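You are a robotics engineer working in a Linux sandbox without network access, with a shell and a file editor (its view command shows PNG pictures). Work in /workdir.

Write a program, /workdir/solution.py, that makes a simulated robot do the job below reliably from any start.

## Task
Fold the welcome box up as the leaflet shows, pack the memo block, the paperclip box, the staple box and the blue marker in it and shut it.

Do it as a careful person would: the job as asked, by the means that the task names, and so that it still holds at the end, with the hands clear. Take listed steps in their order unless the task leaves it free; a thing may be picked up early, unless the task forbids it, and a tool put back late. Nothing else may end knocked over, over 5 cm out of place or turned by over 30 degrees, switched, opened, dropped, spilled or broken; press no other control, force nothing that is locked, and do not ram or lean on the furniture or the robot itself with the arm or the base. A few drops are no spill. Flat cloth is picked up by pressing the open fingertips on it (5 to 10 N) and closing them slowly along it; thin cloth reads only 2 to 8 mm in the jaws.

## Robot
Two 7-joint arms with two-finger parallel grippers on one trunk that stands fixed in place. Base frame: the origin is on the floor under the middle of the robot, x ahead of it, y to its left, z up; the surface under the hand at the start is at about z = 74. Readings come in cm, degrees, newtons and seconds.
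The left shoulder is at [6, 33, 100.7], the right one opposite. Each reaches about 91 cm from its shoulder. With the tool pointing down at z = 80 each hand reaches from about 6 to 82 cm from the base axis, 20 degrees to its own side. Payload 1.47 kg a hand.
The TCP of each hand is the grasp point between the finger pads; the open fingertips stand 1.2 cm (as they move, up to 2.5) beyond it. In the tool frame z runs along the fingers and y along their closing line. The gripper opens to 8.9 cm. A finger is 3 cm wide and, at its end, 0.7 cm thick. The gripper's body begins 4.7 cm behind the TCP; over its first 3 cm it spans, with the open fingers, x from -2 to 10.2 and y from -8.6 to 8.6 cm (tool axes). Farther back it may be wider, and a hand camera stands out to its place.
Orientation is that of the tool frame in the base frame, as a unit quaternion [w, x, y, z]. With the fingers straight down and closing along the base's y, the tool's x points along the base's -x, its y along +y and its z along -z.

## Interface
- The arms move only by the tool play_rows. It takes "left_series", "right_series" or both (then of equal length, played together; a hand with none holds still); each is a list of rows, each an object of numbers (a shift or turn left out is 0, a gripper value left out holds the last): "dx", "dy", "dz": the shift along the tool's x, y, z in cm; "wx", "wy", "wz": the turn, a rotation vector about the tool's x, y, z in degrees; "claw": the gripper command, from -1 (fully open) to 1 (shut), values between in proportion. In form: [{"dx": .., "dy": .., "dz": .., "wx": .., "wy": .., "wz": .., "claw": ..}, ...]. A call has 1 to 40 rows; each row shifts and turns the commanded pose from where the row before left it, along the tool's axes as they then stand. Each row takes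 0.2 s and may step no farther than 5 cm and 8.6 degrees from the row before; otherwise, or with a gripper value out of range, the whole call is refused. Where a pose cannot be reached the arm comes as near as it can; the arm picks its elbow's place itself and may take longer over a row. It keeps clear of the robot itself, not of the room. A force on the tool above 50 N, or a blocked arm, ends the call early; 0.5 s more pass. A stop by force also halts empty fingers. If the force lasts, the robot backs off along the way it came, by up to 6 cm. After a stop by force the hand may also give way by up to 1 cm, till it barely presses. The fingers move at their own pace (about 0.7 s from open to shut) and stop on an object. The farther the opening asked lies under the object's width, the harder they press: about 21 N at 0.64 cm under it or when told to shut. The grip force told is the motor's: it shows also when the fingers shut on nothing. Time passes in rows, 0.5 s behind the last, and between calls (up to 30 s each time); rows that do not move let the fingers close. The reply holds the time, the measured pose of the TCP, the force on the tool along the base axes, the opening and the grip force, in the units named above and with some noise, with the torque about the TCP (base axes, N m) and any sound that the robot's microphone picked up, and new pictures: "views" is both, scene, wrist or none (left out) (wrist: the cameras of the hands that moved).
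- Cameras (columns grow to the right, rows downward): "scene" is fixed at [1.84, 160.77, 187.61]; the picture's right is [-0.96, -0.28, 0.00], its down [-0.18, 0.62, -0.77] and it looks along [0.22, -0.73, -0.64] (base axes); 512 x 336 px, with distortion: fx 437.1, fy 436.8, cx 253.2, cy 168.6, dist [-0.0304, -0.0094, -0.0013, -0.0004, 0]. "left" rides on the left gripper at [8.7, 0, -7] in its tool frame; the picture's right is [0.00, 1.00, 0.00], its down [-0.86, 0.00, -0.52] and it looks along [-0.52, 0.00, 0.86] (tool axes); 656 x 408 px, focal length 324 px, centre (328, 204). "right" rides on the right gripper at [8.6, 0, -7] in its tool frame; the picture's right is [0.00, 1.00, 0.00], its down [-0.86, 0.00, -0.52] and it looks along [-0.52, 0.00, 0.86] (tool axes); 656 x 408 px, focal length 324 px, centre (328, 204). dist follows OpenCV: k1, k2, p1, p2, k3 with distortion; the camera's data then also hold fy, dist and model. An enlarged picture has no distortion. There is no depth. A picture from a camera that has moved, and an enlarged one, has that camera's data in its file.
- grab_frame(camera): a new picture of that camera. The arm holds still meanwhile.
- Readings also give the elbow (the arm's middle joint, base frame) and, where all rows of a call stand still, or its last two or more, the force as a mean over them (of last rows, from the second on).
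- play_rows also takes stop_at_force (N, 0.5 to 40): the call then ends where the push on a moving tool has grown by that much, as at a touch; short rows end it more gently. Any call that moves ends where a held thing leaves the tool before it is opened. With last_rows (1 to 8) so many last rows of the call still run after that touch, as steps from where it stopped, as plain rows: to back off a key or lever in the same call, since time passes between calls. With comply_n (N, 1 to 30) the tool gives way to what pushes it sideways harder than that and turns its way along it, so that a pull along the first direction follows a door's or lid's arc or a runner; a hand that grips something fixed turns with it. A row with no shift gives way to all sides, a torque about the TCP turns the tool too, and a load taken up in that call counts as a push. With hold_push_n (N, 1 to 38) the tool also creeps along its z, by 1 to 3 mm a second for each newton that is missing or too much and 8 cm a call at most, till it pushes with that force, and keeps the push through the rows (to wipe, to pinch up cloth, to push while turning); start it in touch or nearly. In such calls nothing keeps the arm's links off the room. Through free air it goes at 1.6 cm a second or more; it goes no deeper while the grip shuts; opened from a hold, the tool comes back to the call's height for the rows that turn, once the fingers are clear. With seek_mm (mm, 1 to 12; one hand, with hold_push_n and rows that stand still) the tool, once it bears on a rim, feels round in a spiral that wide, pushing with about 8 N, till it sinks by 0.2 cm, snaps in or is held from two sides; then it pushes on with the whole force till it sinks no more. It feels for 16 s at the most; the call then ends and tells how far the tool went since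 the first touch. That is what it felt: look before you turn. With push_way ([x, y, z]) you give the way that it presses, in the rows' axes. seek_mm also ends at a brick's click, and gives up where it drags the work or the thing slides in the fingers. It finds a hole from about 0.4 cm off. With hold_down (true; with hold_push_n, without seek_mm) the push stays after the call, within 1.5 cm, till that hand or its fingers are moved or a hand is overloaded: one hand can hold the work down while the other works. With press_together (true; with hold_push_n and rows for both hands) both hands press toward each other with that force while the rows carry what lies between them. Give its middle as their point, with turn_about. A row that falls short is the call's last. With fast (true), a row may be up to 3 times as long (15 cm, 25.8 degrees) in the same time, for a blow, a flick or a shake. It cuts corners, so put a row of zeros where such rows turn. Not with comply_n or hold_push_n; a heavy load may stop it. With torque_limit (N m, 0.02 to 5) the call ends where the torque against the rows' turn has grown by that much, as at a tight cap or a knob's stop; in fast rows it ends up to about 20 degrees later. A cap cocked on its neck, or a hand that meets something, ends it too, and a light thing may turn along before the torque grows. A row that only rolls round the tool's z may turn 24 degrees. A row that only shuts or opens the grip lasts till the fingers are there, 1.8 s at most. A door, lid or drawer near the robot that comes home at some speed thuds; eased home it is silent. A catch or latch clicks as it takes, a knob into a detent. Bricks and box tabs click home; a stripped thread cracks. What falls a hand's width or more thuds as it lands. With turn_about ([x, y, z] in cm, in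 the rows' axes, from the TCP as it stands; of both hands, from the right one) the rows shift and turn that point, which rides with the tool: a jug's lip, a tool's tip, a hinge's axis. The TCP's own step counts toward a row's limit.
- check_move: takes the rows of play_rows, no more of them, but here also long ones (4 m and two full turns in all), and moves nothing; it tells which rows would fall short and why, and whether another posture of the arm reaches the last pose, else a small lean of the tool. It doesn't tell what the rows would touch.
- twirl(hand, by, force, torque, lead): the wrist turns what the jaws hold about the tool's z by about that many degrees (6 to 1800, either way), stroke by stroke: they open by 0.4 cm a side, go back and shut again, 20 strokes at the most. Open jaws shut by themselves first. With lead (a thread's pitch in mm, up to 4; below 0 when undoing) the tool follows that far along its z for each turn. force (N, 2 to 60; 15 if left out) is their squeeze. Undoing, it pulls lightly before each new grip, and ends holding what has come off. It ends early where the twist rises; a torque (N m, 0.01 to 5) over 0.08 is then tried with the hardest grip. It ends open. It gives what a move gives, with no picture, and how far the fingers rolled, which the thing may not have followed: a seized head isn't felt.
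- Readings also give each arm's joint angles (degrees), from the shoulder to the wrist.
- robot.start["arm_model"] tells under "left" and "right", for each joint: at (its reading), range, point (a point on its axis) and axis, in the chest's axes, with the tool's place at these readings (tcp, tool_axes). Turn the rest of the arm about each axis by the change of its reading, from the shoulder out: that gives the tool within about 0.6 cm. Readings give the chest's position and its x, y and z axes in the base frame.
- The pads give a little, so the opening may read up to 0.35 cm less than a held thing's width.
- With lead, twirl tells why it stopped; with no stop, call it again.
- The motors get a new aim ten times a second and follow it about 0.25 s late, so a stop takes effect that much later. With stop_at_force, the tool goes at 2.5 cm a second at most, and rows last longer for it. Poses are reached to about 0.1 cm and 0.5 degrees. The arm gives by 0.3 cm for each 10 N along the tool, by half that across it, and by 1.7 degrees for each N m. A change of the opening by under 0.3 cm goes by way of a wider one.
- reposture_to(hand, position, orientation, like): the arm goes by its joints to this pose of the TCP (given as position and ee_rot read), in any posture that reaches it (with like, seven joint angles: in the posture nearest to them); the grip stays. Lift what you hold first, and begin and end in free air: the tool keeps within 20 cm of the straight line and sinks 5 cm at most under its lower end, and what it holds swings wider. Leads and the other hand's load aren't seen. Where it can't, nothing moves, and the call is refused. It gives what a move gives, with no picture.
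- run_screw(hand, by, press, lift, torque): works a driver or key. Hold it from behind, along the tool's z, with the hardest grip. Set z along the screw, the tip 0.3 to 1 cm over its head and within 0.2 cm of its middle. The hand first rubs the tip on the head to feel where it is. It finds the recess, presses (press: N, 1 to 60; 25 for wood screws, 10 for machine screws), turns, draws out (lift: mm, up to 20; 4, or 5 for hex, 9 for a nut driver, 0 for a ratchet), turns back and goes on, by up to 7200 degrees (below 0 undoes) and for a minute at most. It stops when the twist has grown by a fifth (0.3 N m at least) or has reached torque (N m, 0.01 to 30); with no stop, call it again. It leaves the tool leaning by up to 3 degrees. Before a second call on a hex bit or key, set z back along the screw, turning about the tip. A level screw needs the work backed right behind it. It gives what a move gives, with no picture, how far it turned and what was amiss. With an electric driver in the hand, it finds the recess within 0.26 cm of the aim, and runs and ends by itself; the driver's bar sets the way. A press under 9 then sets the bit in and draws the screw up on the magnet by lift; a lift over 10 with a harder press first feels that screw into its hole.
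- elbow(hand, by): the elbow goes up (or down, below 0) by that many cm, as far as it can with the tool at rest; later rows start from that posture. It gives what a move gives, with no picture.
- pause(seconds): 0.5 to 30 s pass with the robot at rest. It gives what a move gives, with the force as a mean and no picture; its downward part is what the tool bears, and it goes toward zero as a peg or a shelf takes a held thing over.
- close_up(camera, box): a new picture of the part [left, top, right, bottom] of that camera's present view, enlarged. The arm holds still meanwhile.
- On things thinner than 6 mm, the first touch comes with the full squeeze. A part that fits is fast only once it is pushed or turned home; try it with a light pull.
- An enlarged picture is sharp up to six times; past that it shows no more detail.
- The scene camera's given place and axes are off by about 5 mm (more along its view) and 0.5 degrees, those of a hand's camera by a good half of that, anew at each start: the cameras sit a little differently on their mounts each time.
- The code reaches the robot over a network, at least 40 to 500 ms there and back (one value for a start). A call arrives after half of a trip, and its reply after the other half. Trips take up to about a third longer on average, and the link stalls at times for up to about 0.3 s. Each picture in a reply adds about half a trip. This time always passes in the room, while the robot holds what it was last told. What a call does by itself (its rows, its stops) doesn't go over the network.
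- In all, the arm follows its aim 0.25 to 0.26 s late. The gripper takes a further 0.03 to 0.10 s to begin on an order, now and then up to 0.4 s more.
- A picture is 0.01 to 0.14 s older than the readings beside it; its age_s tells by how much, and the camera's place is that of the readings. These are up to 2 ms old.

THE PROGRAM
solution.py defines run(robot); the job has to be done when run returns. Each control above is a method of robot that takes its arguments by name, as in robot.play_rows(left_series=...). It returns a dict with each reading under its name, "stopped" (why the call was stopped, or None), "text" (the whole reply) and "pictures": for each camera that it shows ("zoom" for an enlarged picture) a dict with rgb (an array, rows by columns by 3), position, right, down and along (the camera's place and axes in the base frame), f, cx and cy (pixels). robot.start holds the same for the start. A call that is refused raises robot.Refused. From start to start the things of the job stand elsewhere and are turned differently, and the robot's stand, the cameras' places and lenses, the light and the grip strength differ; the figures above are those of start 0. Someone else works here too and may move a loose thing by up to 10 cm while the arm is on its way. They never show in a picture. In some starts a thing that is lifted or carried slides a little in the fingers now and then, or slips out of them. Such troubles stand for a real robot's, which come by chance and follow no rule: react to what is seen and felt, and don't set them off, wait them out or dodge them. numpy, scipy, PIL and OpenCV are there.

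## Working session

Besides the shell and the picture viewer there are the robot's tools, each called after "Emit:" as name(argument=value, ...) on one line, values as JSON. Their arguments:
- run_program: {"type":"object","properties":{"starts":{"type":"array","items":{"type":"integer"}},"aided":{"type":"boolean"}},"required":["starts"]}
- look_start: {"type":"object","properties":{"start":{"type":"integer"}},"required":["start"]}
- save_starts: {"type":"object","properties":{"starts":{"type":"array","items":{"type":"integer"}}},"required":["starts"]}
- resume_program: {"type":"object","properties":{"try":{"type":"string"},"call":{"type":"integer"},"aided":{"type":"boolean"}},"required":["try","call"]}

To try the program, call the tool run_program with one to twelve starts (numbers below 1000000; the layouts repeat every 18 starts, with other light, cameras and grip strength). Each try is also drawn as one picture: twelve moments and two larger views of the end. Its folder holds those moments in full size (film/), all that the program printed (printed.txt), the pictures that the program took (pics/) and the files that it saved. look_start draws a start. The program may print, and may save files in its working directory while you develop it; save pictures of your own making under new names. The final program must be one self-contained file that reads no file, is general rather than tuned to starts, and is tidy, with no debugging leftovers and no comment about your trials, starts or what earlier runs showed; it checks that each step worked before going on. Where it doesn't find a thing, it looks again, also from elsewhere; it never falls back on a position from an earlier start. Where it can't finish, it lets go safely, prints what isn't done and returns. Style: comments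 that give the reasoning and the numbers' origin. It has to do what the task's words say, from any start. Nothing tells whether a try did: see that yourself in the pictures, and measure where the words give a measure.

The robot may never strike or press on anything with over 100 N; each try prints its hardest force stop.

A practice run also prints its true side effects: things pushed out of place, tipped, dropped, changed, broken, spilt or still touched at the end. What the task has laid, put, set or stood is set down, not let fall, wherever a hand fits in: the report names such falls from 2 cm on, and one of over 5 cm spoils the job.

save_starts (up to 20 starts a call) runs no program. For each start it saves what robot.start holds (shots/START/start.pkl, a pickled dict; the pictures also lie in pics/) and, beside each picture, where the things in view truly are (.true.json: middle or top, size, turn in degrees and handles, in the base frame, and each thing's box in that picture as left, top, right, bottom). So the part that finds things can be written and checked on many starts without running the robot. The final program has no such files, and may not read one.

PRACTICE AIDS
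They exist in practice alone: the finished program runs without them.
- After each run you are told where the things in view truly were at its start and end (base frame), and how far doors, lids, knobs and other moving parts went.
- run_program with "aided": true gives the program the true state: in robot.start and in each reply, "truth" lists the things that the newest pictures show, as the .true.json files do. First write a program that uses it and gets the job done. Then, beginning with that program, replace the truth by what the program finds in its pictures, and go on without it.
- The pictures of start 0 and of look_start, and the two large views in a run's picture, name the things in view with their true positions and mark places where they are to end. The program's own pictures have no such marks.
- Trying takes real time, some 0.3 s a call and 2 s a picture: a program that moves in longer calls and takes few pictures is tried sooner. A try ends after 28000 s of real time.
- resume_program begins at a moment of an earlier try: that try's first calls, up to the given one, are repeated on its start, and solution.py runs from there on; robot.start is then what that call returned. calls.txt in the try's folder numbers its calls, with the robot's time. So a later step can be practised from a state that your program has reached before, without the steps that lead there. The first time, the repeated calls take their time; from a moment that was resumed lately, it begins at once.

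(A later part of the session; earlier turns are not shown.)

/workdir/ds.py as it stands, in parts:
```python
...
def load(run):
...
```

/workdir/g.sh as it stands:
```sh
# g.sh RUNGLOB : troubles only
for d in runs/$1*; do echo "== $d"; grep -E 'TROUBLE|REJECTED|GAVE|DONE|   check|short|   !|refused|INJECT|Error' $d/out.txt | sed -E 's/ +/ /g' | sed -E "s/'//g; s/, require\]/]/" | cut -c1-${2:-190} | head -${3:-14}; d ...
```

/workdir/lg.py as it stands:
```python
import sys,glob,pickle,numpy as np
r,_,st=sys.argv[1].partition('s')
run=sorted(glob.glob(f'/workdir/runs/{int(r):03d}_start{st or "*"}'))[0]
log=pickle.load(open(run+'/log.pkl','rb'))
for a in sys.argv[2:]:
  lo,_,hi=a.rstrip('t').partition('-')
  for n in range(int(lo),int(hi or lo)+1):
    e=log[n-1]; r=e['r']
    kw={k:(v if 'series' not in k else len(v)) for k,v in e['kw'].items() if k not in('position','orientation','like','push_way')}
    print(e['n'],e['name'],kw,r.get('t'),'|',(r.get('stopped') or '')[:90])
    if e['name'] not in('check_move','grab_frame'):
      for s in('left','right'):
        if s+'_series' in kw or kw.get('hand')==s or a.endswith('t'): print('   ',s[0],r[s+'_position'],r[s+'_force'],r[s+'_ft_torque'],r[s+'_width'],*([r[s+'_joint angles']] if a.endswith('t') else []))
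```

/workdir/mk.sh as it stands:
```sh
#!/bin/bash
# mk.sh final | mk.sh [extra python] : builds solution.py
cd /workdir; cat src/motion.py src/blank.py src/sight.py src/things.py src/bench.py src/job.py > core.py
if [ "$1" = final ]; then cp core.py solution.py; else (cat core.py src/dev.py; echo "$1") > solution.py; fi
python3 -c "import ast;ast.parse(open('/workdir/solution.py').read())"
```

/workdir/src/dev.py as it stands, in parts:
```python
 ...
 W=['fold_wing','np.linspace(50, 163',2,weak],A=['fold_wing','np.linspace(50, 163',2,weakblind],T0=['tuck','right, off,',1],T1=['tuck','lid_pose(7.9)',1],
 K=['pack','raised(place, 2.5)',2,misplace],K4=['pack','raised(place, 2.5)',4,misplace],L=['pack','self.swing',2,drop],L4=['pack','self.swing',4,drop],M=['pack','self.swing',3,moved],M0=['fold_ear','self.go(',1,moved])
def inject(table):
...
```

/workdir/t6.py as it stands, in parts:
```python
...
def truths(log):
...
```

```bash
cd /workdir && sed -i "s/L=\['pack','self.swing',2,drop\],L4=\['pack','self.swing',4,drop\]/L=['pack','self.swing',3,drop],L4=['pack','self.swing',7,drop]/" src/dev.py && ./mk.sh "HOOK=inject({2:'D0',6:'G1',16:'G2',5:'B L4',11:'I0 K'})"
```

```text
(no output)
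```

Emit:
run_program(starts=[26,20,31,42,52,23,29,44], aided=true)

```text
start 26: the program ran to its end; ended at 928 s after 527 calls; force stops 0; side effects: none; picture: runs/056_start26/film.png
truly, at the start (base frame, cm): welcome box middle [38.3, 21.5, 74.1], turned -20.0 degrees; memo block middle [34.6, -21.5, 75.3], turned -128.0 degrees; welcome box inside top [38.3, 21.6, 74.3], turned -20.0 degrees; paperclip box middle [42.9, -16.4, 75.4], turned 148.0 degrees; staple box middle [36.4, -12.4, 75.3], turned 141.0 degrees; blue marker middle [29.8, -28.8, 75.3], turned 57.0 degrees; welcome box front wall middle [34.3, 10.4, 74.1], turned to -0.0 degrees (shut 90.0, open 0.0); welcome box wall top middle [33.3, 7.7, 74.1], turned to -0.0 degrees (shut 90.0, open 0.0); stationery tray middle [34.8, -21.1, 74.7], turned 144.0 degrees; welcome box inner wall middle [32.3, 5.1, 74.1], turned to -0.0 degrees (shut 90.0, open 0.0); welcome box right front ear middle [45.8, 6.3, 74.1], turned to -0.0 degrees (shut 90.0, open 0.0); blue marker cap middle [25.8, -26.2, 75.3], turned 57.0 degrees; welcome box right side middle [49.8, 17.3, 74.1], turned to 0.0 degrees (shut 90.0, open 0.0); welcome box left front ear middle [22.8, 14.6, 74.1], turned to -0.0 degrees (shut 90.0, open 0.0); welcome box left side middle [26.8, 25.6, 74.1], turned to 0.0 degrees (shut 90.0, open 0.0); blue plug middle [53.3, -37.8, 74.6], turned 0.0 degrees
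truly, at the end (base frame, cm): welcome box wall top middle [43.2, 14.8, 79.2], turned to 91.6 degrees (shut 90.0, open 0.0); welcome box lid flap middle [42.9, 15.6, 77.7], turned to 88.7 degrees (shut 90.0, open 0.0); welcome box front wall middle [43.3, 14.5, 76.7], turned to 89.4 degrees (shut 90.0, open 0.0); welcome box inner wall middle [43.0, 15.2, 76.7], turned to 87.6 degrees (shut 90.0, open 0.0); welcome box lid middle [40.0, 23.9, 79.5], turned to 90.7 degrees (shut 90.0, open 0.0); welcome box leaflet middle [69.7, 10.9, 87.3], turned -107.0 degrees; welcome box left side middle [31.1, 20.1, 76.7], turned to 89.6 degrees (shut 90.0, open 0.0); welcome box back wall middle [37.3, 32.0, 76.7], turned to 87.4 degrees (shut 90.0, open 0.0); welcome box right side middle [49.4, 26.3, 76.7], turned to 89.8 degrees (shut 90.0, open 0.0); stationery tray middle [34.8, -21.1, 74.7], turned 144.0 degrees
truly, parts that move: welcome box front wall turns from 90 (shut) to 0 (open) degrees: -0 at the start, -0 to 90.6 on the way, 89.4 at the end; welcome box wall top turns from 90 (shut) to 0 (open) degrees: -0 at the start, -0 to 97.3 on the way, 91.6 at the end; welcome box inner wall turns from 90 (shut) to 0 (open) degrees: -0 at the start, -0 to 110 on the way, 87.6 at the end; welcome box right front ear turns from 90 (shut) to 0 (open) degrees: -0 at the start, -58.9 to 158.4 on the way, 89.6 at the end; welcome box right side turns from 90 (shut) to 0 (open) degrees: 0 at the start, 0 to 154.8 on the way, 89.8 at the end; welcome box left front ear turns from 90 (shut) to 0 (open) degrees: -0 at the start, -33 to 159.6 on the way, 89.6 at the end; welcome box left side turns from 90 (shut) to 0 (open) degrees: 0 at the start, 0 to 147.9 on the way, 89.6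 at the end; welcome box back wall turns from 90 (shut) to 0 (open) degrees: -0 at the start, -0.3 to 90.7 on the way, 87.4 at the end
Trouble: the fingers missed the paperclip box.
done

start 20: the program ran to its end; ended at 1072 s after 550 calls; force stops 0; side effects: none; picture: runs/056_start20/film.png
truly, at the start (base frame, cm): welcome box middle [40.1, 21.3, 74.1], turned -7.0 degrees; memo block middle [44.8, -14.9, 75.3], turned -27.0 degrees; welcome box inside top [40.2, 21.5, 74.3], turned -7.0 degrees; paperclip box middle [38.2, -7.7, 75.4], turned -111.0 degrees; staple box middle [35.5, -14.8, 75.3], turned -118.0 degrees; blue marker middle [53.0, -18.2, 75.3], turned 158.0 degrees; welcome box right side middle [52.3, 19.9, 74.1], turned to 0.0 degrees (shut 90.0, open 0.0); welcome box leaflet middle [69.9, 21.6, 87.3], turned -90.0 degrees; welcome box right front ear middle [50.9, 8.2, 74.1], turned to -0.0 degrees (shut 90.0, open 0.0); stationery tray middle [44.4, -14.7, 74.7], turned -115.0 degrees; welcome box front wall middle [38.8, 9.7, 74.1], turned to -0.0 degrees (shut 90.0, open 0.0); blue marker cap middle [51.1, -22.6, 75.3], turned 158.0 degrees; welcome box right back ear middle [53.6, 31.5, 74.1], turned to 0.0 degrees (shut 90.0, open 0.0); welcome box wall top middle [38.4, 6.8, 74.1], turned to -0.0 degrees (shut 90.0, open 0.0); welcome box back wall middle [41.5, 33.0, 74.1], turned to -0.0 degrees (shut 90.0, open 0.0); welcome box inner wall middle [38.1, 4.0, 74.1], turned to -0.0 degrees (shut 90.0, open 0.0)
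truly, at the end (base frame, cm): welcome box wall top middle [38.4, 9.6, 79.2], turned to 91.7 degrees (shut 90.0, open 0.0); welcome box lid flap middle [38.4, 10.4, 77.5], turned to 88.2 degrees (shut 90.0, open 0.0); welcome box front wall middle [38.4, 9.3, 76.7], turned to 89.4 degrees (shut 90.0, open 0.0); welcome box lid middle [38.0, 19.2, 79.4], turned to 91.2 degrees (shut 90.0, open 0.0); stationery tray middle [44.4, -14.7, 74.7], turned -115.0 degrees; welcome box left lid wing middle [29.1, 18.4, 77.5], turned to 98.3 degrees (shut 90.0, open 0.0); welcome box back wall middle [37.6, 27.7, 76.7], turned to 87.5 degrees (shut 90.0, open 0.0); welcome box right side middle [47.7, 18.8, 76.7], turned to 89.8 degrees (shut 90.0, open 0.0); welcome box left side middle [28.4, 18.0, 76.7], turned to 90.1 degrees (shut 90.0, open 0.0); welcome box leaflet middle [69.9, 21.6, 87.3], turned -90.0 degrees
truly, parts that move: welcome box right side turns from 90 (shut) to 0 (open) degrees: 0 at the start, 0 to 153.6 on the way, 89.8 at the end; welcome box right front ear turns from 90 (shut) to 0 (open) degrees: -0 at the start, -54.8 to 159.2 on the way, 89.6 at the end; welcome box front wall turns from 90 (shut) to 0 (open) degrees: -0 at the start, -0 to 90.7 on the way, 89.4 at the end; welcome box right back ear turns from 90 (shut) to 0 (open) degrees: 0 at the start, -54.8 to 161.4 on the way, 89.4 at the end; welcome box wall top turns from 90 (shut) to 0 (open) degrees: -0 at the start, -0 to 97.2 on the way, 91.7 at the end; welcome box back wall turns from 90 (shut) to 0 (open) degrees: -0 at the start, -0.1 to 90.8 on the way, 87.5 at the end; welcome box inner wall turns from 90 (shut) to 0 (open) degrees: -0 at the start, -0 to 109.5 on the way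, 87.5 at the end; welcome box lid turns from 90 (shut) to 0 (open) degrees: 0 at the start, -1.9 to 91.2 on the way, 91.2 at the end
Trouble: injected.
done

start 31: the program ran to its end; ended at 901 s after 518 calls; force stops 0; side effects: none; picture: runs/056_start31/film.png
truly, at the start (base frame, cm): welcome box middle [41.1, -0.6, 74.1], turned 12.0 degrees; memo block middle [54.7, -32.7, 75.3], turned -180.0 degrees; welcome box inside top [41.0, -0.4, 74.3], turned 12.0 degrees; paperclip box middle [63.8, -36.2, 75.4], turned 96.0 degrees; staple box middle [63.0, -28.6, 75.3], turned 89.0 degrees; blue marker middle [45.9, -33.5, 75.3], turned 5.0 degrees; blue marker cap middle [45.6, -28.7, 75.3], turned 5.0 degrees; blue plug middle [53.3, -52.8, 74.6], turned 0.0 degrees; red plug middle [45.5, -61.8, 74.6], turned 0.0 degrees; stationery tray middle [55.2, -32.7, 74.7], turned 92.0 degrees; black plug middle [57.2, -56.8, 74.6], turned 0.0 degrees; yellow plug middle [49.4, -63.6, 74.6], turned 0.0 degrees; green plug middle [61.1, -54.6, 74.6], turned 0.0 degrees; welcome box right side middle [53.0, 2.0, 74.1], turned to 0.0 degrees (shut 90.0, open 0.0); welcome box leaflet middle [69.0, 6.6, 87.3], turned -77.0 degrees; welcome box front wall middle [43.6, -12.0, 74.1], turned to -0.0 degrees (shut 90.0, open 0.0)
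truly, at the end (base frame, cm): welcome box wall top middle [38.2, 10.3, 79.2], turned to 90.9 degrees (shut 90.0, open 0.0); welcome box lid flap middle [38.1, 11.2, 77.8], turned to 89.0 degrees (shut 90.0, open 0.0); welcome box front wall middle [38.2, 10.0, 76.7], turned to 89.4 degrees (shut 90.0, open 0.0); welcome box inner wall middle [38.2, 10.7, 76.7], turned to 88.3 degrees (shut 90.0, open 0.0); welcome box lid middle [37.5, 19.9, 79.6], turned to 90.3 degrees (shut 90.0, open 0.0); welcome box right side middle [47.2, 19.8, 76.7], turned to 89.9 degrees (shut 90.0, open 0.0); welcome box left side middle [28.0, 18.5, 76.7], turned to 89.7 degrees (shut 90.0, open 0.0); welcome box back wall middle [37.0, 28.4, 76.7], turned to 87.5 degrees (shut 90.0, open 0.0); welcome box leaflet middle [69.0, 6.6, 87.3], turned -77.0 degrees
truly, parts that move: welcome box right side turns from 90 (shut) to 0 (open) degrees: 0 at the start, 0 to 152.2 on the way, 89.9 at the end; welcome box front wall turns from 90 (shut) to 0 (open) degrees: -0 at the start, -0 to 90.6 on the way, 89.4 at the end; welcome box right front ear turns from 90 (shut) to 0 (open) degrees: -0 at the start, -50.1 to 161.8 on the way, 89.6 at the end; welcome box back wall turns from 90 (shut) to 0 (open) degrees: -0 at the start, -0.1 to 90.7 on the way, 87.5 at the end; welcome box wall top turns from 90 (shut) to 0 (open) degrees: -0 at the start, -0 to 97.3 on the way, 90.9 at the end; welcome box right back ear turns from 90 (shut) to 0 (open) degrees: 0 at the start, -50.1 to 159.8 on the way, 90.4 at the end; welcome box inner wall turns from 90 (shut) to 0 (open) degrees: -0 at the start, -0 to 110 on the way, 88.3 at the end; welcome box left side turns from 90 (shut) to 0 (open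) degrees: 0 at the start, 0 to 146.7 on the way, 89.7 at the end
done

start 42: the program ran to its end; ended at 954 s after 558 calls; force stops 0; side effects: none; picture: runs/056_start42/film.png
truly, at the start (base frame, cm): welcome box middle [45.5, 6.1, 74.1], turned 15.0 degrees; memo block middle [51.8, -34.4, 75.3], turned -83.0 degrees; welcome box inside top [45.5, 6.2, 74.3], turned 15.0 degrees; paperclip box middle [54.1, -24.9, 75.4], turned -167.0 degrees; staple box middle [46.7, -26.6, 75.3], turned -174.0 degrees; blue marker middle [53.6, -43.0, 75.3], turned 102.0 degrees; blue marker cap middle [48.9, -43.9, 75.3], turned 102.0 degrees; stationery tray middle [51.7, -33.9, 74.7], turned -171.0 degrees; welcome box front wall middle [48.6, -5.3, 74.1], turned to -0.0 degrees (shut 90.0, open 0.0); blue plug middle [58.3, -52.8, 74.6], turned 0.0 degrees; welcome box wall top middle [49.3, -8.0, 74.1], turned to -0.0 degrees (shut 90.0, open 0.0); welcome box left side middle [33.7, 2.9, 74.1], turned to 0.0 degrees (shut 90.0, open 0.0); welcome box right side middle [57.3, 9.2, 74.1], turned to 0.0 degrees (shut 90.0, open 0.0); welcome box inner wall middle [50.0, -10.8, 74.1], turned to -0.0 degrees (shut 90.0, open 0.0); welcome box left front ear middle [36.8, -8.4, 74.1], turned to -0.0 degrees (shut 90.0, open 0.0); welcome box right front ear middle [60.4, -2.1, 74.1], turned to -0.0 degrees (shut 90.0, open 0.0)
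truly, at the end (base frame, cm): welcome box middle [41.1, 22.5, 74.1], turned 12.0 degrees; welcome box wall top middle [42.9, 13.8, 79.2], turned to 91.0 degrees (shut 90.0, open 0.0); welcome box lid flap middle [42.7, 14.7, 77.4], turned to 88.0 degrees (shut 90.0, open 0.0); welcome box front wall middle [43.0, 13.5, 76.7], turned to 89.4 degrees (shut 90.0, open 0.0); welcome box lid middle [41.0, 23.2, 79.4], turned to 91.5 degrees (shut 90.0, open 0.0); welcome box back wall middle [39.3, 31.6, 76.7], turned to 87.5 degrees (shut 90.0, open 0.0); welcome box left lid wing middle [32.3, 21.1, 77.4], turned to 98.1 degrees (shut 90.0, open 0.0); welcome box left side middle [31.7, 20.6, 76.7], turned to 89.6 degrees (shut 90.0, open 0.0); welcome box right side middle [50.6, 24.5, 76.7], turned to 89.9 degrees (shut 90.0, open 0.0); welcome box leaflet middle [74.7, -1.5, 87.3], turned -87.0 degrees
truly, parts that move: welcome box front wall turns from 90 (shut) to 0 (open) degrees: -0 at the start, -0 to 90.6 on the way, 89.4 at the end; welcome box wall top turns from 90 (shut) to 0 (open) degrees: -0 at the start, -0 to 97.3 on the way, 91 at the end; welcome box left side turns from 90 (shut) to 0 (open) degrees: 0 at the start, 0 to 147 on the way, 89.6 at the end; welcome box right side turns from 90 (shut) to 0 (open) degrees: 0 at the start, 0 to 154.4 on the way, 89.9 at the end; welcome box inner wall turns from 90 (shut) to 0 (open) degrees: -0 at the start, -0 to 105.6 on the way, 88.2 at the end; welcome box left front ear turns from 90 (shut) to 0 (open) degrees: -0 at the start, -29.1 to 159.7 on the way, 89.6 at the end; welcome box right front ear turns from 90 (shut) to 0 (open) degrees: -0 at the start, -57.6 to 159.8 on the way, 89.6 at the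 end; welcome box back wall turns from 90 (shut) to 0 (open) degrees: -0 at the start, -0 to 90.8 on the way, 87.5 at the end
Trouble: injected.
done

start 52: the program ran to its end; ended at 789 s after 459 calls; force stops 0; side effects: none; picture: runs/056_start52/film.png
truly, at the start (base frame, cm): welcome box middle [51.0, 27.9, 74.1], turned 1.0 degrees; memo block middle [44.6, -19.8, 75.3], turned -98.0 degrees; welcome box inside top [51.0, 28.0, 74.3], turned 1.0 degrees; paperclip box middle [49.4, -11.2, 75.4], turned 178.0 degrees; staple box middle [41.7, -10.9, 75.3], turned 171.0 degrees; blue marker middle [44.1, -28.5, 75.3], turned 86.0 degrees; stationery tray middle [44.7, -19.3, 74.7], turned 174.0 degrees; blue marker cap middle [39.3, -28.2, 75.3], turned 87.0 degrees; welcome box left side middle [38.8, 27.7, 74.1], turned to 0.0 degrees (shut 90.0, open 0.0); welcome box front wall middle [51.2, 16.1, 74.1], turned to -0.0 degrees (shut 90.0, open 0.0); welcome box left front ear middle [39.0, 16.0, 74.1], turned to -0.0 degrees (shut 90.0, open 0.0); blue plug middle [63.3, -32.8, 74.6], turned 0.0 degrees; welcome box back wall middle [50.8, 39.6, 74.1], turned to -0.0 degrees (shut 90.0, open 0.0); welcome box wall top middle [51.2, 13.3, 74.1], turned to -0.0 degrees (shut 90.0, open 0.0); welcome box left back ear middle [38.6, 39.4, 74.1], turned to 0.0 degrees (shut 90.0, open 0.0); red plug middle [55.5, -41.8, 74.6], turned 0.0 degrees
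truly, at the end (base frame, cm): welcome box middle [47.5, 31.8, 74.1], turned 0.0 degrees; memo block middle [44.6, -19.8, 75.3], turned -98.0 degrees; welcome box inside top [47.5, 31.9, 74.3], turned 0.0 degrees; paperclip box middle [49.4, -11.2, 75.4], turned 178.0 degrees; staple box middle [41.7, -10.9, 75.3], turned 171.0 degrees; blue marker middle [44.1, -28.5, 75.3], turned 86.0 degrees; welcome box wall top middle [47.4, 19.5, 78.5], turned to 48.0 degrees (shut 90.0, open 0.0); welcome box lid middle [47.5, 54.7, 74.2], turned to -0.2 degrees (shut 90.0, open 0.0); welcome box inner wall middle [47.5, 22.0, 79.3], turned to 69.5 degrees (shut 90.0, open 0.0); welcome box lid flap middle [47.5, 65.4, 74.2], turned to 0.0 degrees (shut 90.0, open 0.0); welcome box right lid wing middle [58.7, 55.0, 74.2], turned to 0.0 degrees (shut 90.0, open 0.0); welcome box left lid wing middle [36.3, 55.0, 74.2], turned to 0.0 degrees (shut 90.0, open 0.0); welcome box left front ear middle [40.7, 23.0, 76.7], turned to 90.1 degrees (shut 90.0, open 0.0); welcome box front wall middle [47.5, 21.0, 76.2], turned to 51.8 degrees (shut 90.0, open 0.0); welcome box left back ear middle [40.7, 40.6, 76.7], turned to 89.8 degrees (shut 90.0, open 0.0); welcome box right back ear middle [54.2, 40.5, 76.6], turned to 91.9 degrees (shut 90.0, open 0.0)
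truly, parts that move: welcome box left side turns from 90 (shut) to 0 (open) degrees: 0 at the start, 0 to 148.6 on the way, 89.1 at the end; welcome box front wall turns from 90 (shut) to 0 (open) degrees: -0 at the start, -0 to 90.8 on the way, 51.8 at the end; welcome box left front ear turns from 90 (shut) to 0 (open) degrees: -0 at the start, -35.9 to 159.5 on the way, 90.1 at the end; welcome box back wall turns from 90 (shut) to 0 (open) degrees: -0 at the start, -0 to 0.8 on the way, 0.1 at the end; welcome box wall top turns from 90 (shut) to 0 (open) degrees: -0 at the start, -0 to 97.3 on the way, 48 at the end; welcome box left back ear turns from 90 (shut) to 0 (open) degrees: 0 at the start, -35.8 to 159.1 on the way, 89.8 at the end; welcome box inner wall turns from 90 (shut) to 0 (open) degrees: -0 at the start, -0 to 123.6 on the way, 69.5 at the end; welcome box right side turns from 90 (shut) to 0 (open) degrees: 0 at the start, 0 to 153.2 on the way, 91.1 at the end
Trouble: injected.
Trouble: the right arm was stopped.
Trouble: the right arm was stopped.
Trouble: the tabs haven't clicked home.
Trouble: the right arm was stopped.
Trouble: the right arm was stopped.
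Not done: fold the front wall

start 23: the program ran to its end; ended at 1290 s after 617 calls; force stops 0; side effects: pack marker was dropped, not set down; blue marker was let fall 6 cm into its place; picture: runs/056_start23/film.png
truly, at the start (base frame, cm): welcome box middle [43.2, 22.4, 74.1], turned -8.0 degrees; memo block middle [48.8, -19.7, 75.3], turned -11.0 degrees; welcome box inside top [43.2, 22.5, 74.3], turned -8.0 degrees; paperclip box middle [40.5, -14.6, 75.4], turned -95.0 degrees; staple box middle [39.8, -22.2, 75.3], turned -102.0 degrees; blue marker middle [57.5, -20.7, 75.3], turned 174.0 degrees; welcome box front wall middle [41.6, 10.7, 74.1], turned to -0.0 degrees (shut 90.0, open 0.0); welcome box wall top middle [41.1, 7.9, 74.1], turned to -0.0 degrees (shut 90.0, open 0.0); welcome box inner wall middle [40.8, 5.1, 74.1], turned to -0.0 degrees (shut 90.0, open 0.0); welcome box right front ear middle [53.6, 9.0, 74.1], turned to -0.0 degrees (shut 90.0, open 0.0); welcome box right side middle [55.3, 20.6, 74.1], turned to 0.0 degrees (shut 90.0, open 0.0); stationery tray middle [48.3, -19.7, 74.7], turned -99.0 degrees; welcome box left front ear middle [29.5, 12.4, 74.1], turned to -0.0 degrees (shut 90.0, open 0.0); welcome box left side middle [31.1, 24.1, 74.1], turned to 0.0 degrees (shut 90.0, open 0.0); blue marker cap middle [57.0, -25.4, 75.3], turned 174.0 degrees; welcome box leaflet middle [70.9, 21.0, 87.3], turned -89.0 degrees
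truly, at the end (base frame, cm): welcome box middle [40.9, 22.2, 74.1], turned 10.0 degrees; memo block middle [41.1, 23.8, 75.2], turned -170.0 degrees; welcome box inside top [40.9, 22.4, 74.3], turned 10.0 degrees; paperclip box middle [36.2, 19.3, 75.3], turned 11.0 degrees; staple box middle [46.4, 21.4, 75.2], turned 11.0 degrees; blue marker middle [39.4, 28.6, 75.2], turned 100.0 degrees; welcome box lid flap middle [36.0, 49.0, 88.5], turned to 75.1 degrees (shut 90.0, open 0.0); welcome box right lid wing middle [46.1, 43.3, 83.6], turned to 97.6 degrees (shut 90.0, open 0.0); welcome box lid middle [37.2, 42.5, 81.8], turned to -1.2 degrees (shut 90.0, open 0.0); welcome box wall top middle [42.6, 13.5, 79.2], turned to 90.8 degrees (shut 90.0, open 0.0); welcome box left lid wing middle [28.5, 40.1, 83.6], turned to 95.7 degrees (shut 90.0, open 0.0); welcome box front wall middle [42.6, 13.2, 76.7], turned to 89.4 degrees (shut 90.0, open 0.0); welcome box inner wall middle [42.5, 13.9, 76.7], turned to 88.4 degrees (shut 90.0, open 0.0); welcome box right front ear middle [49.2, 14.7, 76.7], turned to 89.6 degrees (shut 90.0, open 0.0); welcome box left side middle [31.4, 20.5, 76.7], turned to 89.4 degrees (shut 90.0, open 0.0); welcome box right back ear middle [46.0, 32.1, 76.7], turned to 91.3 degrees (shut 90.0, open 0.0)
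truly, parts that move: welcome box front wall turns from 90 (shut) to 0 (open) degrees: -0 at the start, -0 to 90.7 on the way, 89.4 at the end; welcome box wall top turns from 90 (shut) to 0 (open) degrees: -0 at the start, -0 to 97.4 on the way, 90.8 at the end; welcome box inner wall turns from 90 (shut) to 0 (open) degrees: -0 at the start, -0 to 109.5 on the way, 88.4 at the end; welcome box right front ear turns from 90 (shut) to 0 (open) degrees: -0 at the start, -55.6 to 159.3 on the way, 89.6 at the end; welcome box right side turns from 90 (shut) to 0 (open) degrees: 0 at the start, 0 to 153.8 on the way, 89.9 at the end; welcome box left front ear turns from 90 (shut) to 0 (open) degrees: -0 at the start, -27.9 to 160 on the way, 89.6 at the end; welcome box left side turns from 90 (shut) to 0 (open) degrees: 0 at the start, 0 to 146.7 on the way, 89.4 at the end; welcome box back wall turns from 90 (shut) to 0 (open) degrees: -0 at the start, -0 to 90.5 on the way, 34.3 at the end
Trouble: injected.
Trouble: the blue marker doesn't lie in its place.
Trouble: the fingers missed the memo block.
Trouble: the blue marker isn't where it was.
Trouble: the fingers missed the memo block.
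Trouble: the fingers missed the blue marker.
Trouble: the fingers missed the memo block.
Not done: pack the four things

start 29: the program ran to its end; ended at 1092 s after 561 calls; force stops 0; side effects: none; picture: runs/056_start29/film.png
truly, at the start (base frame, cm): welcome box middle [40.8, 19.8, 74.1], turned -17.0 degrees; memo block middle [34.6, -21.6, 75.3], turned 70.0 degrees; welcome box inside top [40.8, 19.9, 74.3], turned -17.0 degrees; paperclip box middle [28.2, -29.0, 75.4], turned -14.0 degrees; staple box middle [35.6, -30.9, 75.3], turned -21.0 degrees; blue marker middle [36.9, -13.2, 75.3], turned -106.0 degrees; welcome box right front ear middle [48.9, 4.9, 74.1], turned to -0.0 degrees (shut 90.0, open 0.0); welcome box front wall middle [37.3, 8.6, 74.1], turned to -0.0 degrees (shut 90.0, open 0.0); welcome box right side middle [52.4, 16.1, 74.1], turned to 0.0 degrees (shut 90.0, open 0.0); welcome box wall top middle [36.4, 5.8, 74.1], turned to -0.0 degrees (shut 90.0, open 0.0); welcome box leaflet middle [68.8, 9.1, 87.3], turned -103.0 degrees; welcome box inner wall middle [35.6, 3.1, 74.1], turned to -0.0 degrees (shut 90.0, open 0.0); stationery tray middle [34.5, -22.1, 74.7], turned -18.0 degrees; blue marker cap middle [41.5, -14.5, 75.3], turned -105.0 degrees; welcome box left front ear middle [25.6, 12.2, 74.1], turned to -0.0 degrees (shut 90.0, open 0.0); welcome box right back ear middle [55.9, 27.3, 74.1], turned to 0.0 degrees (shut 90.0, open 0.0)
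truly, at the end (base frame, cm): welcome box wall top middle [43.6, 13.8, 79.3], turned to 90.3 degrees (shut 90.0, open 0.0); welcome box lid flap middle [43.3, 14.6, 77.3], turned to 87.8 degrees (shut 90.0, open 0.0); welcome box front wall middle [43.6, 13.5, 76.7], turned to 89.4 degrees (shut 90.0, open 0.0); welcome box lid middle [41.0, 23.0, 79.3], turned to 91.8 degrees (shut 90.0, open 0.0); welcome box leaflet middle [68.8, 9.1, 87.3], turned -103.0 degrees; welcome box left lid wing middle [32.5, 20.3, 77.4], turned to 99.6 degrees (shut 90.0, open 0.0); welcome box back wall middle [38.7, 31.2, 76.7], turned to 87.6 degrees (shut 90.0, open 0.0); welcome box left side middle [31.9, 19.7, 76.7], turned to 89.9 degrees (shut 90.0, open 0.0); welcome box right side middle [50.5, 24.9, 76.7], turned to 90.3 degrees (shut 90.0, open 0.0); stationery tray middle [34.5, -22.1, 74.7], turned -18.0 degrees
truly, parts that move: welcome box right front ear turns from 90 (shut) to 0 (open) degrees: -0 at the start, -48.6 to 159.8 on the way, 89.6 at the end; welcome box front wall turns from 90 (shut) to 0 (open) degrees: -0 at the start, -0 to 90.7 on the way, 89.4 at the end; welcome box right side turns from 90 (shut) to 0 (open) degrees: 0 at the start, 0 to 151.9 on the way, 90.3 at the end; welcome box wall top turns from 90 (shut) to 0 (open) degrees: -0 at the start, -0 to 97.5 on the way, 90.3 at the end; welcome box inner wall turns from 90 (shut) to 0 (open) degrees: -0 at the start, -0 to 109.5 on the way, 88.9 at the end; welcome box left front ear turns from 90 (shut) to 0 (open) degrees: -0 at the start, -34.6 to 160.2 on the way, 89.6 at the end; welcome box right back ear turns from 90 (shut) to 0 (open) degrees: 0 at the start, -48.6 to 159.4 on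 the way, 90.5 at the end; welcome box lid turns from 90 (shut) to 0 (open) degrees: 0 at the start, -1.7 to 91.8 on the way, 91.8 at the end
Trouble: injected.
done

start 44: the program ran to its end; ended at 1005 s after 588 calls; force stops 0; side effects: none; picture: runs/056_start44/film.png
truly, at the start (base frame, cm): welcome box middle [38.3, 21.5, 74.1], turned -20.0 degrees; memo block middle [34.6, -21.5, 75.3], turned -128.0 degrees; welcome box inside top [38.3, 21.6, 74.3], turned -20.0 degrees; paperclip box middle [42.9, -16.4, 75.4], turned 148.0 degrees; staple box middle [36.4, -12.4, 75.3], turned 141.0 degrees; blue marker middle [29.8, -28.8, 75.3], turned 57.0 degrees; welcome box right front ear middle [45.8, 6.3, 74.1], turned to -0.0 degrees (shut 90.0, open 0.0); stationery tray middle [34.8, -21.1, 74.7], turned 144.0 degrees; welcome box right side middle [49.8, 17.3, 74.1], turned to 0.0 degrees (shut 90.0, open 0.0); welcome box front wall middle [34.3, 10.4, 74.1], turned to -0.0 degrees (shut 90.0, open 0.0); welcome box leaflet middle [69.7, 10.9, 87.3], turned -107.0 degrees; welcome box wall top middle [33.3, 7.7, 74.1], turned to -0.0 degrees (shut 90.0, open 0.0); welcome box inner wall middle [32.3, 5.1, 74.1], turned to -0.0 degrees (shut 90.0, open 0.0); blue plug middle [53.3, -37.8, 74.6], turned 0.0 degrees; welcome box right back ear middle [53.7, 28.3, 74.1], turned to 0.0 degrees (shut 90.0, open 0.0); welcome box left front ear middle [22.8, 14.6, 74.1], turned to -0.0 degrees (shut 90.0, open 0.0)
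truly, at the end (base frame, cm): welcome box wall top middle [37.8, 10.6, 79.3], turned to 89.9 degrees (shut 90.0, open 0.0); welcome box lid flap middle [37.8, 11.4, 77.4], turned to 88.0 degrees (shut 90.0, open 0.0); welcome box front wall middle [37.8, 10.3, 76.7], turned to 89.4 degrees (shut 90.0, open 0.0); welcome box inner wall middle [37.8, 11.0, 76.7], turned to 89.3 degrees (shut 90.0, open 0.0); welcome box lid middle [37.8, 20.2, 79.4], turned to 91.5 degrees (shut 90.0, open 0.0); welcome box back wall middle [37.8, 28.7, 76.7], turned to 87.5 degrees (shut 90.0, open 0.0); welcome box left lid wing middle [28.8, 19.8, 77.4], turned to 96.0 degrees (shut 90.0, open 0.0); welcome box right side middle [47.4, 19.5, 76.7], turned to 90.7 degrees (shut 90.0, open 0.0); welcome box left side middle [28.1, 19.5, 76.7], turned to 89.9 degrees (shut 90.0, open 0.0); stationery tray middle [34.8, -21.2, 74.7], turned 144.0 degrees; welcome box leaflet middle [69.7, 10.9, 87.3], turned -107.0 degrees
truly, parts that move: welcome box right front ear turns from 90 (shut) to 0 (open) degrees: -0 at the start, -57 to 160.4 on the way, 89.6 at the end; welcome box right side turns from 90 (shut) to 0 (open) degrees: 0 at the start, 0 to 154.2 on the way, 90.7 at the end; welcome box front wall turns from 90 (shut) to 0 (open) degrees: -0 at the start, -0 to 90.7 on the way, 89.4 at the end; welcome box wall top turns from 90 (shut) to 0 (open) degrees: -0 at the start, -0 to 98.4 on the way, 89.9 at the end; welcome box inner wall turns from 90 (shut) to 0 (open) degrees: -0 at the start, -0 to 108.9 on the way, 89.3 at the end; welcome box right back ear turns from 90 (shut) to 0 (open) degrees: 0 at the start, -56.9 to 160.5 on the way, 89.5 at the end; welcome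 box left front ear turns from 90 (shut) to 0 (open) degrees: -0 at the start, -27.9 to 159.6 on the way, 89.6 at the end; welcome box back wall turns from 90 (shut) to 0 (open) degrees: -0 at the start, -0 to 90.7 on the way, 87.5 at the end
Trouble: the hand doesn't stand firmly on the box.
Trouble: the fingers missed the memo block.
Trouble: the fingers missed the blue marker.
done
```

```bash
cd /workdir; sh g.sh 056 170 9; for s in 26 44 23; do echo "=== $s"; sed -n '/pack the four/,/shut the box/p' runs/056_start$s/out.txt | grep -v "follow<\|survey" | cut -c1-150 | head -24; done
```

```text
== runs/056_start20
INJECT 50 swing_up p + ahead []
TROUBLE 50 injected | [fold_sides, fold_side, swing_up, move, g]
DONE 550 1750
== runs/056_start23
INJECT 328 fold_wing backed(squeeze(50), 5) []
TROUBLE 328 injected | [fold_wing, move, g]
INJECT 486 pack self.swing drop
TROUBLE 493 the blue marker doesnt lie in its place | [pack_all, pack]
 * 496 an: row 1 (row 1: the arm is stretched; short by 0.8 cm and 0.0 degrees) right joints allow a turn about the tools z of
TROUBLE 511 the fingers missed the memo block | [pack_all, pack]
TROUBLE 533 the blue marker isnt where it was | [pack_all, pack, hover_over]
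TROUBLE 551 the fingers missed the memo block | [pack_all, pack]
TROUBLE 585 the fingers missed the blue marker | [pack_all, pack]
== runs/056_start26
TROUBLE 405 the fingers missed the paperclip box | [pack_all, pack]
DONE 527 1592
== runs/056_start29
INJECT 246 take_flap at_flap(), step=2 []
TROUBLE 246 injected | [raise_back, take_flap, move, g]
 * 248 an: row 4 (row 4: the arm is stretched; short by 0.7 cm and 0.0 degrees) right_position: [45.34, 17.29, 77.29] right_ee_
INJECT 439 pack raised(place, 2.5) misplace
DONE 561 1736
== runs/056_start31
DONE 518 1538
== runs/056_start42
INJECT 224 roll_front (105, 120 []
TROUBLE 224 injected | [fold_front, roll_front, move, g]
DONE 558 1698
== runs/056_start44
TROUBLE 372 the hand doesnt stand firmly on the box | [fold_flap, steady, hold]
TROUBLE 426 the fingers missed the memo block | [pack_all, pack]
TROUBLE 482 the fingers missed the blue marker | [pack_all, pack]
DONE 588 1704
== runs/056_start52
INJECT 216 latch_front jaws(3.1, 1.2) []
TROUBLE 216 injected | [fold_front, latch_front, move, g]
 * 263 an: row 3 (row 3: the arm is stretched; short by 1.1 cm and 0.0 degrees) right joints allow a turn about the tools z of
TROUBLE 263 the right arm was stopped | [fold_front, latch_front, move]
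 * 265 an: row 2 (row 2: the arm is stretched; short by 1.4 cm and 0.0 degrees) right joints allow a turn about the tools z of
 * 266 an: row 1 (row 1: the arm is stretched; short by 1.1 cm and 0.0 degrees) right joints allow a turn about the tools z of
 * 310 an: row 3 (row 3: the arm is stretched; short by 0.9 cm and 0.0 degrees) right joints allow a turn about the tools z of
TROUBLE 310 the right arm was stopped | [fold_front, latch_front, move]
 * 312 an: row 2 (row 2: the arm is stretched; short by 0.7 cm and 0.0 degrees) right joints allow a turn about the tools z of
=== 26
== 373 pack the four things [1162s]
   376 memo block [0.89 0.99] [-19.75 -40.53] -58 False err [ 0.03 -0.14] z 75.3
   381 memo block [0.96 1.  ] [-19.78 -40.46] -56 False err [-0.02 -0.09] z 75.3
   392 memo block [0.98 0.99] [ 0.1  -1.57] -90 True err [ 0.06 -0.1 ] z 75.2
   396 paperclip box [0.66 0.97] [-10.57 -38.4 ] 41 False err [ 0.04 -0.11] z 75.4
   401 paperclip box [0.62 0.99] [-10.62 -38.38] 38 False err [-0.01 -0.11] z 75.4
TROUBLE 405 the fingers missed the paperclip box | ['pack_all', 'pack', 'require']
   414 staple box [0.69 0.99] [-15.03 -32.33] 33 False err [0.18 0.05] z 75.3
   419 staple box [0.52 1.  ] [-15.19 -32.49] 33 False err [ 0.08 -0.15] z 75.3
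   429 staple box [0.43 1.  ] [ 4.88 -1.97] 90 True err [ 0.11 -0.15] z 75.2
   433 blue marker [0.95 0.86] [-27.04 -45.89] -53 False err [-0.3  -0.19] z 75.3
   438 blue marker [0.94 0.92] [-27.12 -45.34] -53 False err [-0.55  0.31] z 75.3
   449 blue marker [0.91 0.88] [-0.04  4.92] 0 True err [-0.62 -0.35] z 75.2
   450 memo block [0.98 0.98] [ 0.26 -1.81] -89 True err [-0.   -0.13] z 75.2
   454 paperclip box [0.65 0.97] [-11.35 -36.36] 41 False err [-0.05 -0.18] z 75.4
   459 paperclip box [0.59 0.99] [-11.35 -36.36] 39 False err [-0.05 -0.18] z 75.4
   469 paperclip box [0.54 0.99] [-5.56 -2.08] -89 True err [ 0.06 -0.12] z 75.3
== 469 check them [1414s]
   475 staple box [0.66 0.96] [ 4.78 -2.11] -88 True err [ 0.06 -0.24] z 75.2
   476 blue marker [0.93 0.86] [0.34 4.72] 0 True err [-0.14 -0.29] z 75.2
   477 memo block [0.89 0.98] [ 0.05 -2.04] 90 True err [-0.04 -0.29] z 75.2
   478 paperclip box [0.66 0.96] [-5.61 -2.24] -88 True err [ 0.06 -0.29] z 75.3
== 478 shut the box [1437s]
=== 44
== 414 pack the four things [1250s]
   417 memo block [0.86 0.98] [ -3.32 -40.86] -39 False err [-0.04 -0.1 ] z 75.3
   422 memo block [0.94 1.  ] [ -3.37 -40.71] -37 False err [-0.09  0.05] z 75.3
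TROUBLE 426 the fingers missed the memo block | ['pack_all', 'pack', 'require']
   435 paperclip box [0.66 0.96] [  5.03 -35.4 ] 60 False err [0.07 0.24] z 75.4
   440 paperclip box [0.64 0.99] [  4.88 -35.65] 58 False err [-0.08 -0.01] z 75.4
   450 paperclip box [0.66 0.98] [-5.15 -1.99] -90 True err [ 0.1  -0.03] z 75.3
   454 staple box [0.61 0.99] [ -1.51 -31.58] 52 False err [0.11 0.09] z 75.3
   459 staple box [0.59 1.  ] [ -1.56 -31.68] 51 False err [ 0.06 -0.01] z 75.3
   469 staple box [0.67 0.99] [ 4.64 -1.87] 90 True err [0.02 0.02] z 75.2
   473 blue marker [0.94 0.9 ] [ -8.57 -48.05] -33 False err [-0.23 -0.01] z 75.3
   478 blue marker [0.92 0.88] [ -8.82 -47.75] -33 False err [-0.48  0.29] z 75.3
TROUBLE 482 the fingers missed the blue marker | ['pack_all', 'pack', 'require']
   493 memo block [0.82 0.97] [ -6.54 -43.74] -44 False err [ 0.02 -0.2 ] z 75.3
   498 memo block [0.95 1.  ] [ -6.59 -43.54] -43 False err [-0.03 -0.  ] z 75.3
   510 memo block [0.95 1.  ] [ 0.1 -1.4] -89 True err [ 0.17 -0.01] z 75.2
   511 paperclip box [0.69 0.97] [-5.31 -2.04] 89 True err [ 0.26 -0.06] z 75.3
   512 staple box [0.66 0.99] [ 4.64 -1.81] -89 True err [0.01 0.09] z 75.2
   518 blue marker [0.93 0.96] [ -8.4  -48.48] -37 False err [ 0.11 -0.01] z 75.3
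   523 blue marker [0.92 0.87] [ -9.14 -48.17] -37 False err [-0.64  0.29] z 75.3
   534 blue marker [0.95 0.89] [-0.01  4.75] 0 True err [-0.63 -0.08] z 75.2
== 534 check them [1528s]
   535 memo block [0.97 0.98] [ 0.07 -1.86] -89 True err [0.04 0.01] z 75.2
   536 paperclip box [0.56 0.96] [-5.18 -2.07] 87 True err [ 0.29 -0.09] z 75.3
=== 23
== 413 pack the four things [1363s]
   416 memo block [0.97 0.99] [  0.16 -42.61] 69 False err [-0.03 -0.08] z 75.3
   421 memo block [0.94 1.  ] [  0.15 -42.66] 69 False err [-0.03 -0.13] z 75.3
   432 memo block [0.97 0.99] [ 0.08 -1.49] -90 True err [-0.12  0.07] z 75.2
   436 paperclip box [0.56 0.98] [ -7.27 -35.99] -14 False err [-0.05  0.11] z 75.4
   441 paperclip box [0.64 0.99] [ -7.29 -36.13] -16 False err [-0.05 -0.04] z 75.4
   451 paperclip box [0.6  0.98] [-5.43 -1.91] -89 True err [0.02 0.11] z 75.3
   455 staple box [0.66 0.97] [ -9.22 -43.3 ] -22 False err [-0.17  0.21] z 75.3
   460 staple box [0.6  0.99] [ -9.23 -43.65] -23 False err [-0.12 -0.14] z 75.3
   471 staple box [0.57 0.97] [ 5.06 -1.79] -88 True err [0.04 0.03] z 75.2
   477 blue marker [0.93 0.92] [  8.33 -45.91] 73 False err [-0.12 -0.69] z 75.3
   482 blue marker [0.93 0.95] [  8.4  -45.56] 73 False err [-0.12 -0.34] z 75.3
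INJECT 486 pack self.swing drop
   493 blue marker [0.86 0.94] [-0.19  6.59] 0 False err [0.32 0.09] z 75.2
TROUBLE 493 the blue marker doesn't lie in its place | ['pack_all', 'pack', 'require']
   * 496 an: row 1 (row 1: the arm is stretched; short by 0.8 cm and 0.0 degrees) right joints allow a turn about the tool's z of
   502 memo block [0.9  0.95] [0.41 1.71] -89 False err [0.04 0.02] z 75.2
   507 memo block [0.96 1.  ] [0.28 1.83] 90 False err [-0.11  0.12] z 75.2
TROUBLE 511 the fingers missed the memo block | ['pack_all', 'pack', 'require']
   520 paperclip box [0.59 0.73] [-4.73 -1.43] -88 True err [0.58 0.56] z 75.3
   525 staple box [0.44 0.94] [ 4.95 -1.87] 86 True err [-0.12 -0.24] z 75.2
   528 blue marker [0.62 0.67] [  5.97 -66.92] 89 False err [ 19.54 -71.25] z 75.2
TROUBLE 533 the blue marker isn't where it was | ['pack_all', 'pack', 'hover_over', 'require']
   542 memo block [0.9  0.95] [0.54 1.88] 89 False err [0.09 0.27] z 75.2
```

```bash
cd /workdir && python3 lg.py 56s26 402-405 | cut -c1-170; python3 lg.py 56s44 423-426 479-482 369-372| cut -c1-170; python3 - <<'E'
from t6 import *
for d,nm,a,b in(('056_start26','paperclip box',395,455),('056_start44','memo block',416,500),('056_start44','blue marker',416,520),('054_start28','paperclip box',395,470)):
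    log=pickle.load(open(f'runs/{d}/log.pkl','rb')); TT=truths(log); last=None; o=[]
    for T in TT[a:b]:
        t=T.get(nm)
        if t and (t['centre'],t['yaw'])!=last: last=t['centre'],t['yaw']; o.append((t['n'],*last))
    print(d,nm,o)
E
```

```text
402 play_rows {'right_series': 1} 707.6 | 
    r [42.87, -16.61, 82.74] [-1.4, 1.0, -0.5] [0.02, -0.01, 0.01] 7.22
403 play_rows {'right_series': 15, 'stop_at_force': 4} 710.8 | stopped in row 13 (right hand): the force on the tool changed by as much as was asked; the
    r [43.13, -16.47, 78.21] [0.8, 1.0, -0.2] [-0.02, 0.02, -0.03] 7.22
404 play_rows {'right_series': 1} 711.6 | 
    r [43.12, -16.56, 78.65] [0.3, -0.2, -0.7] [0.0, 0.0, -0.02] 7.22
405 play_rows {'right_series': 2} 713.2 | 
    r [43.13, -16.52, 78.81] [-0.8, -0.2, 4.2] [0.03, 0.06, 0.0] 0.01
423 play_rows {'right_series': 1} 724.5 | 
    r [34.55, -21.46, 82.92] [0.6, -0.1, 0.4] [0.03, 0.02, -0.03] 6.46
424 play_rows {'right_series': 15, 'stop_at_force': 4} 727.9 | stopped in row 14 (right hand): the force on the tool changed by as much as was asked; the
    r [34.46, -21.46, 78.18] [-1.0, -0.5, 1.6] [-0.03, 0.0, -0.03] 6.46
425 play_rows {'right_series': 1} 728.6 | 
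    r [34.43, -21.49, 78.68] [-0.5, 1.1, -0.4] [0.0, 0.01, 0.02] 6.46
426 play_rows {'right_series': 2} 730.2 | 
    r [34.44, -21.49, 78.69] [0.3, 0.0, 1.3] [0.02, -0.03, 0.0] 0.01
479 play_rows {'right_series': 1} 817.5 | 
    r [29.28, -28.5, 83.16] [0.7, 0.2, -0.7] [-0.02, 0.03, 0.01] 3.11
480 play_rows {'right_series': 15, 'stop_at_force': 4} 820.7 | stopped in row 13 (right hand): the force on the tool changed by as much as was asked; the
    r [29.31, -28.47, 78.67] [0.6, 0.8, 0.9] [0.06, -0.02, -0.04] 3.11
481 play_rows {'right_series': 1} 821.5 | 
    r [29.27, -28.49, 79.19] [-0.2, -0.8, 0.4] [0.0, 0.02, -0.02] 3.11
482 play_rows {'right_series': 2} 822.9 | 
    r [29.27, -28.49, 79.18] [0.6, 0.6, 0.2] [-0.03, 0.02, -0.01] 0.0
369 play_rows {'right_series': 8, 'hold_push_n': 10.0} 637.5 | 
    r [37.44, 8.6, 81.08] [-1.8, -1.7, 11.8] [0.1, 0.15, 0.08] 5.58
370 play_rows {'right_series': 8, 'hold_down': True, 'hold_push_n': 20.0} 639.7 | 
    r [37.55, 8.78, 80.87] [-3.2, -2.5, 18.2] [0.22, 0.25, 0.05] 5.8
371 play_rows {'right_series': 3, 'hold_down': True, 'hold_push_n': 20.0} 640.9 | 
    r [37.51, 8.71, 80.88] [-1.9, -1.3, 20.3] [0.22, 0.19, 0.01] 5.84
372 play_rows {'right_series': 3, 'hold_down': True, 'hold_push_n': 20.0} 642.1 | 
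    r [37.48, 8.67, 80.87] [-1.4, -0.3, 19.8] [0.25, 0.1, 0.01] 5.81
056_start26 paperclip box [(396, [42.9, -16.4, 75.4], 148.0), (412, [41.1, -14.8, 75.4], 149.0)]
056_start44 memo block [(417, [34.6, -21.5, 75.3], -128.0), (433, [31.3, -24.3, 75.3], -132.0), (489, [31.4, -24.3, 75.3], -132.0)]
056_start44 blue marker [(417, [29.8, -28.8, 75.3], 57.0), (464, [29.8, -28.8, 75.3], 56.0), (505, [29.6, -29.2, 75.3], -127.0)]
054_start28 paperclip box [(392, [61.4, -29.3, 75.4], 75.0), (413, [61.0, -26.8, 75.4], 78.0), (433, [32.8, 15.4, 75.3], -176.0)]
```

```bash
cd /workdir && sed -n '/fold the front wall/,$p' runs/056_start52/out.txt | grep -v "\* " | cut -c1-170 | head -12; python3 lg.py 56s52 248-263 | cut -c1-150 | paste - - | sed -E "s/\{'right_series'://; s/play_rows//" | cut -c1-190; echo; python3 lg.py 56s31 $(python3 - <<'E'
import pickle
log=pickle.load(open('/workdir/runs/056_start31/log.pkl','rb'))
n=[e['n'] for e in log if 'click' in e['r'].get('text','')][0]; print(f'{n-8}-{n}')
E
) | paste - - | sed -E "s/\{'right_series'://; s/play_rows//" | cut -c1-190; grep -h "\* .*heard" runs/056*/out.txt | cut -c1-70
```

```text
== 188 fold the front wall [568s]
197 go<raise_front<fold_front 762:0.91/167:0.98 err[-0.03 -0.2 ] 0.1
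212 go<fold_front 694:0.86/373:0.91 err[-0.03 -0.25] 0.1 FW=51(48)
INJECT 216 latch_front jaws(3.1, 1.2) []
TROUBLE 216 injected | ['fold_front', 'latch_front', 'move', 'g']
229 survey 1012:0.91/482:0.89 err[ 0.12 -0.08] 0.3 FW=51(52) WT=28(52) IW=63(22)
237 go<hop<steady 979:0.94/490:0.91/513:0.87 err[ 0.14 -0.07] 0.2 FW=52(52) WT=22(52) IW=51(22)
247 go<fold_front 519:0.86/218:0.77 err[-0.01 -0.24] -0.1 FW=61(51) WT=23(52) IW=21(22)
TROUBLE 263 the right arm was stopped | ['fold_front', 'latch_front', 'move']
276 survey 885:0.92/247:0.85 err[ 0.05 -0.05] 0.2 FW=52(51) WT=29(48) IW=88(70)
284 go<hop<steady 920:0.94/466:0.94/563:0.90 err[ 0.08 -0.03] 0.3 FW=52(51) WT=29(48) IW=88(70)
294 go<fold_front 577:0.83/229:0.64 err[ 0.07 -0.21] 0.0 FW=60(51) WT=29(48) IW=11(70)
248   3} 422.0 | 	    r [47.47, 9.27, 79.07] [1.4, -0.1, 0.8] [-0.01, 0.02, 0.02] 6.57
249   13} 425.4 | 	    r [47.06, 18.69, 82.49] [0.3, 0.3, -0.1] [-0.03, 0.0, 0.02] 6.51
250   20} 430.0 | 	    r [47.29, 23.62, 80.61] [-1.4, -5.1, 4.7] [-0.29, 0.16, -0.05] 5.67
251   12} 433.0 | 	    r [47.31, 23.84, 79.83] [-1.6, -6.6, 15.3] [-0.45, 0.29, -0.15] 5.51
252   9} 435.6 | 	    r [47.28, 24.62, 77.0] [7.0, 3.4, 6.3] [-0.19, 0.1, 0.04] 3.95
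253   15} 439.2 | 	    r [46.76, 23.87, 76.73] [7.3, 16.1, -0.9] [0.16, -0.26, -0.36] 3.42
254   2} 440.8 | 	    r [46.92, 22.9, 76.8] [-0.6, -5.9, 6.8] [-0.09, -0.09, -0.24] 0.97
255   2} 442.4 | 	    r [46.93, 22.93, 76.82] [0.0, 0.0, -0.3] [-0.05, -0.01, 0.03] 2.53
256   5} 444.6 | 	    r [46.72, 23.01, 82.35] [0.2, 0.2, 0.2] [0.01, 0.01, 0.01] 0.01
257   2} 445.7 | 	    r [47.03, 22.83, 82.13] [0.7, 0.6, -0.6] [-0.04, 0.03, 0.01] 0.01
258   12, 'hold_push_n': 36.0} 448.7 | 	    r [47.08, 23.02, 81.93] [-12.1, -16.9, 36.4] [-0.29, 0.36, 0.01] 0.01
259   1} 449.5 | 	    r [47.11, 22.94, 82.04] [-1.3, -4.1, 6.6] [-0.06, 0.04, -0.07] 0.01
260   3} 451.5 | 	    r [41.63, 22.83, 81.98] [0.3, -0.3, 1.1] [-0.02, 0.02, -0.01] 0.01
261   12, 'hold_push_n': 36.0} 454.5 | 	    r [41.66, 23.38, 81.71] [-9.5, -12.0, 37.1] [-0.24, 0.35, -0.09] 0.01
262   1} 455.3 | 	    r [41.66, 22.79, 81.78] [0.4, 1.1, 3.9] [0.04, 0.03, 0.01] 0.01
263   4} 456.8 | 	    r [51.07, 23.02, 82.38] [0.0, 0.1, -0.8] [-0.01, 0.02, -0.01] 0.01

215   19} 351.1 | 	    r [42.77, -4.58, 80.51] [-0.4, -1.3, 3.5] [0.15, 0.03, -0.05] 5.44
216   12} 354.1 | 	    r [42.66, -4.45, 78.88] [0.5, 0.8, 5.7] [0.08, 0.07, 0.0] 2.82
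217   7} 356.1 | 	    r [42.55, -4.24, 76.83] [-0.8, 2.2, 1.5] [0.09, 0.06, -0.03] 3.18
218   15} 359.7 | 	    r [42.67, -5.0, 76.99] [0.4, 4.8, 0.0] [0.21, -0.01, -0.15] 1.42
219   2} 360.8 | 	    r [42.71, -5.26, 76.98] [-0.7, 2.6, 0.0] [0.09, -0.09, -0.1] 0.92
220   2} 362.0 | 	    r [42.77, -5.33, 76.99] [-0.2, -0.4, -0.5] [0.0, 0.03, 0.0] 2.43
221   5} 364.2 | 	    r [42.79, -5.39, 82.97] [-0.1, 0.5, -0.3] [0.0, 0.02, 0.01] 0.0
222   2} 365.1 | 	    r [42.67, -5.24, 82.06] [-0.6, 1.1, 0.3] [-0.05, -0.01, -0.01] 0.0
223   12, 'hold_push_n': 36.0} 368.1 | 	    r [42.79, -5.08, 81.75] [-12.4, -7.6, 36.9] [-0.18, 0.33, 0.01] 0.0
   * 275 heard: click, click
   * 225 heard: click, click
   * 223 heard: click, click
   * 225 heard: click, click
   * 223 heard: click, click
   * 267 heard: click, click
   * 223 heard: click, click
```

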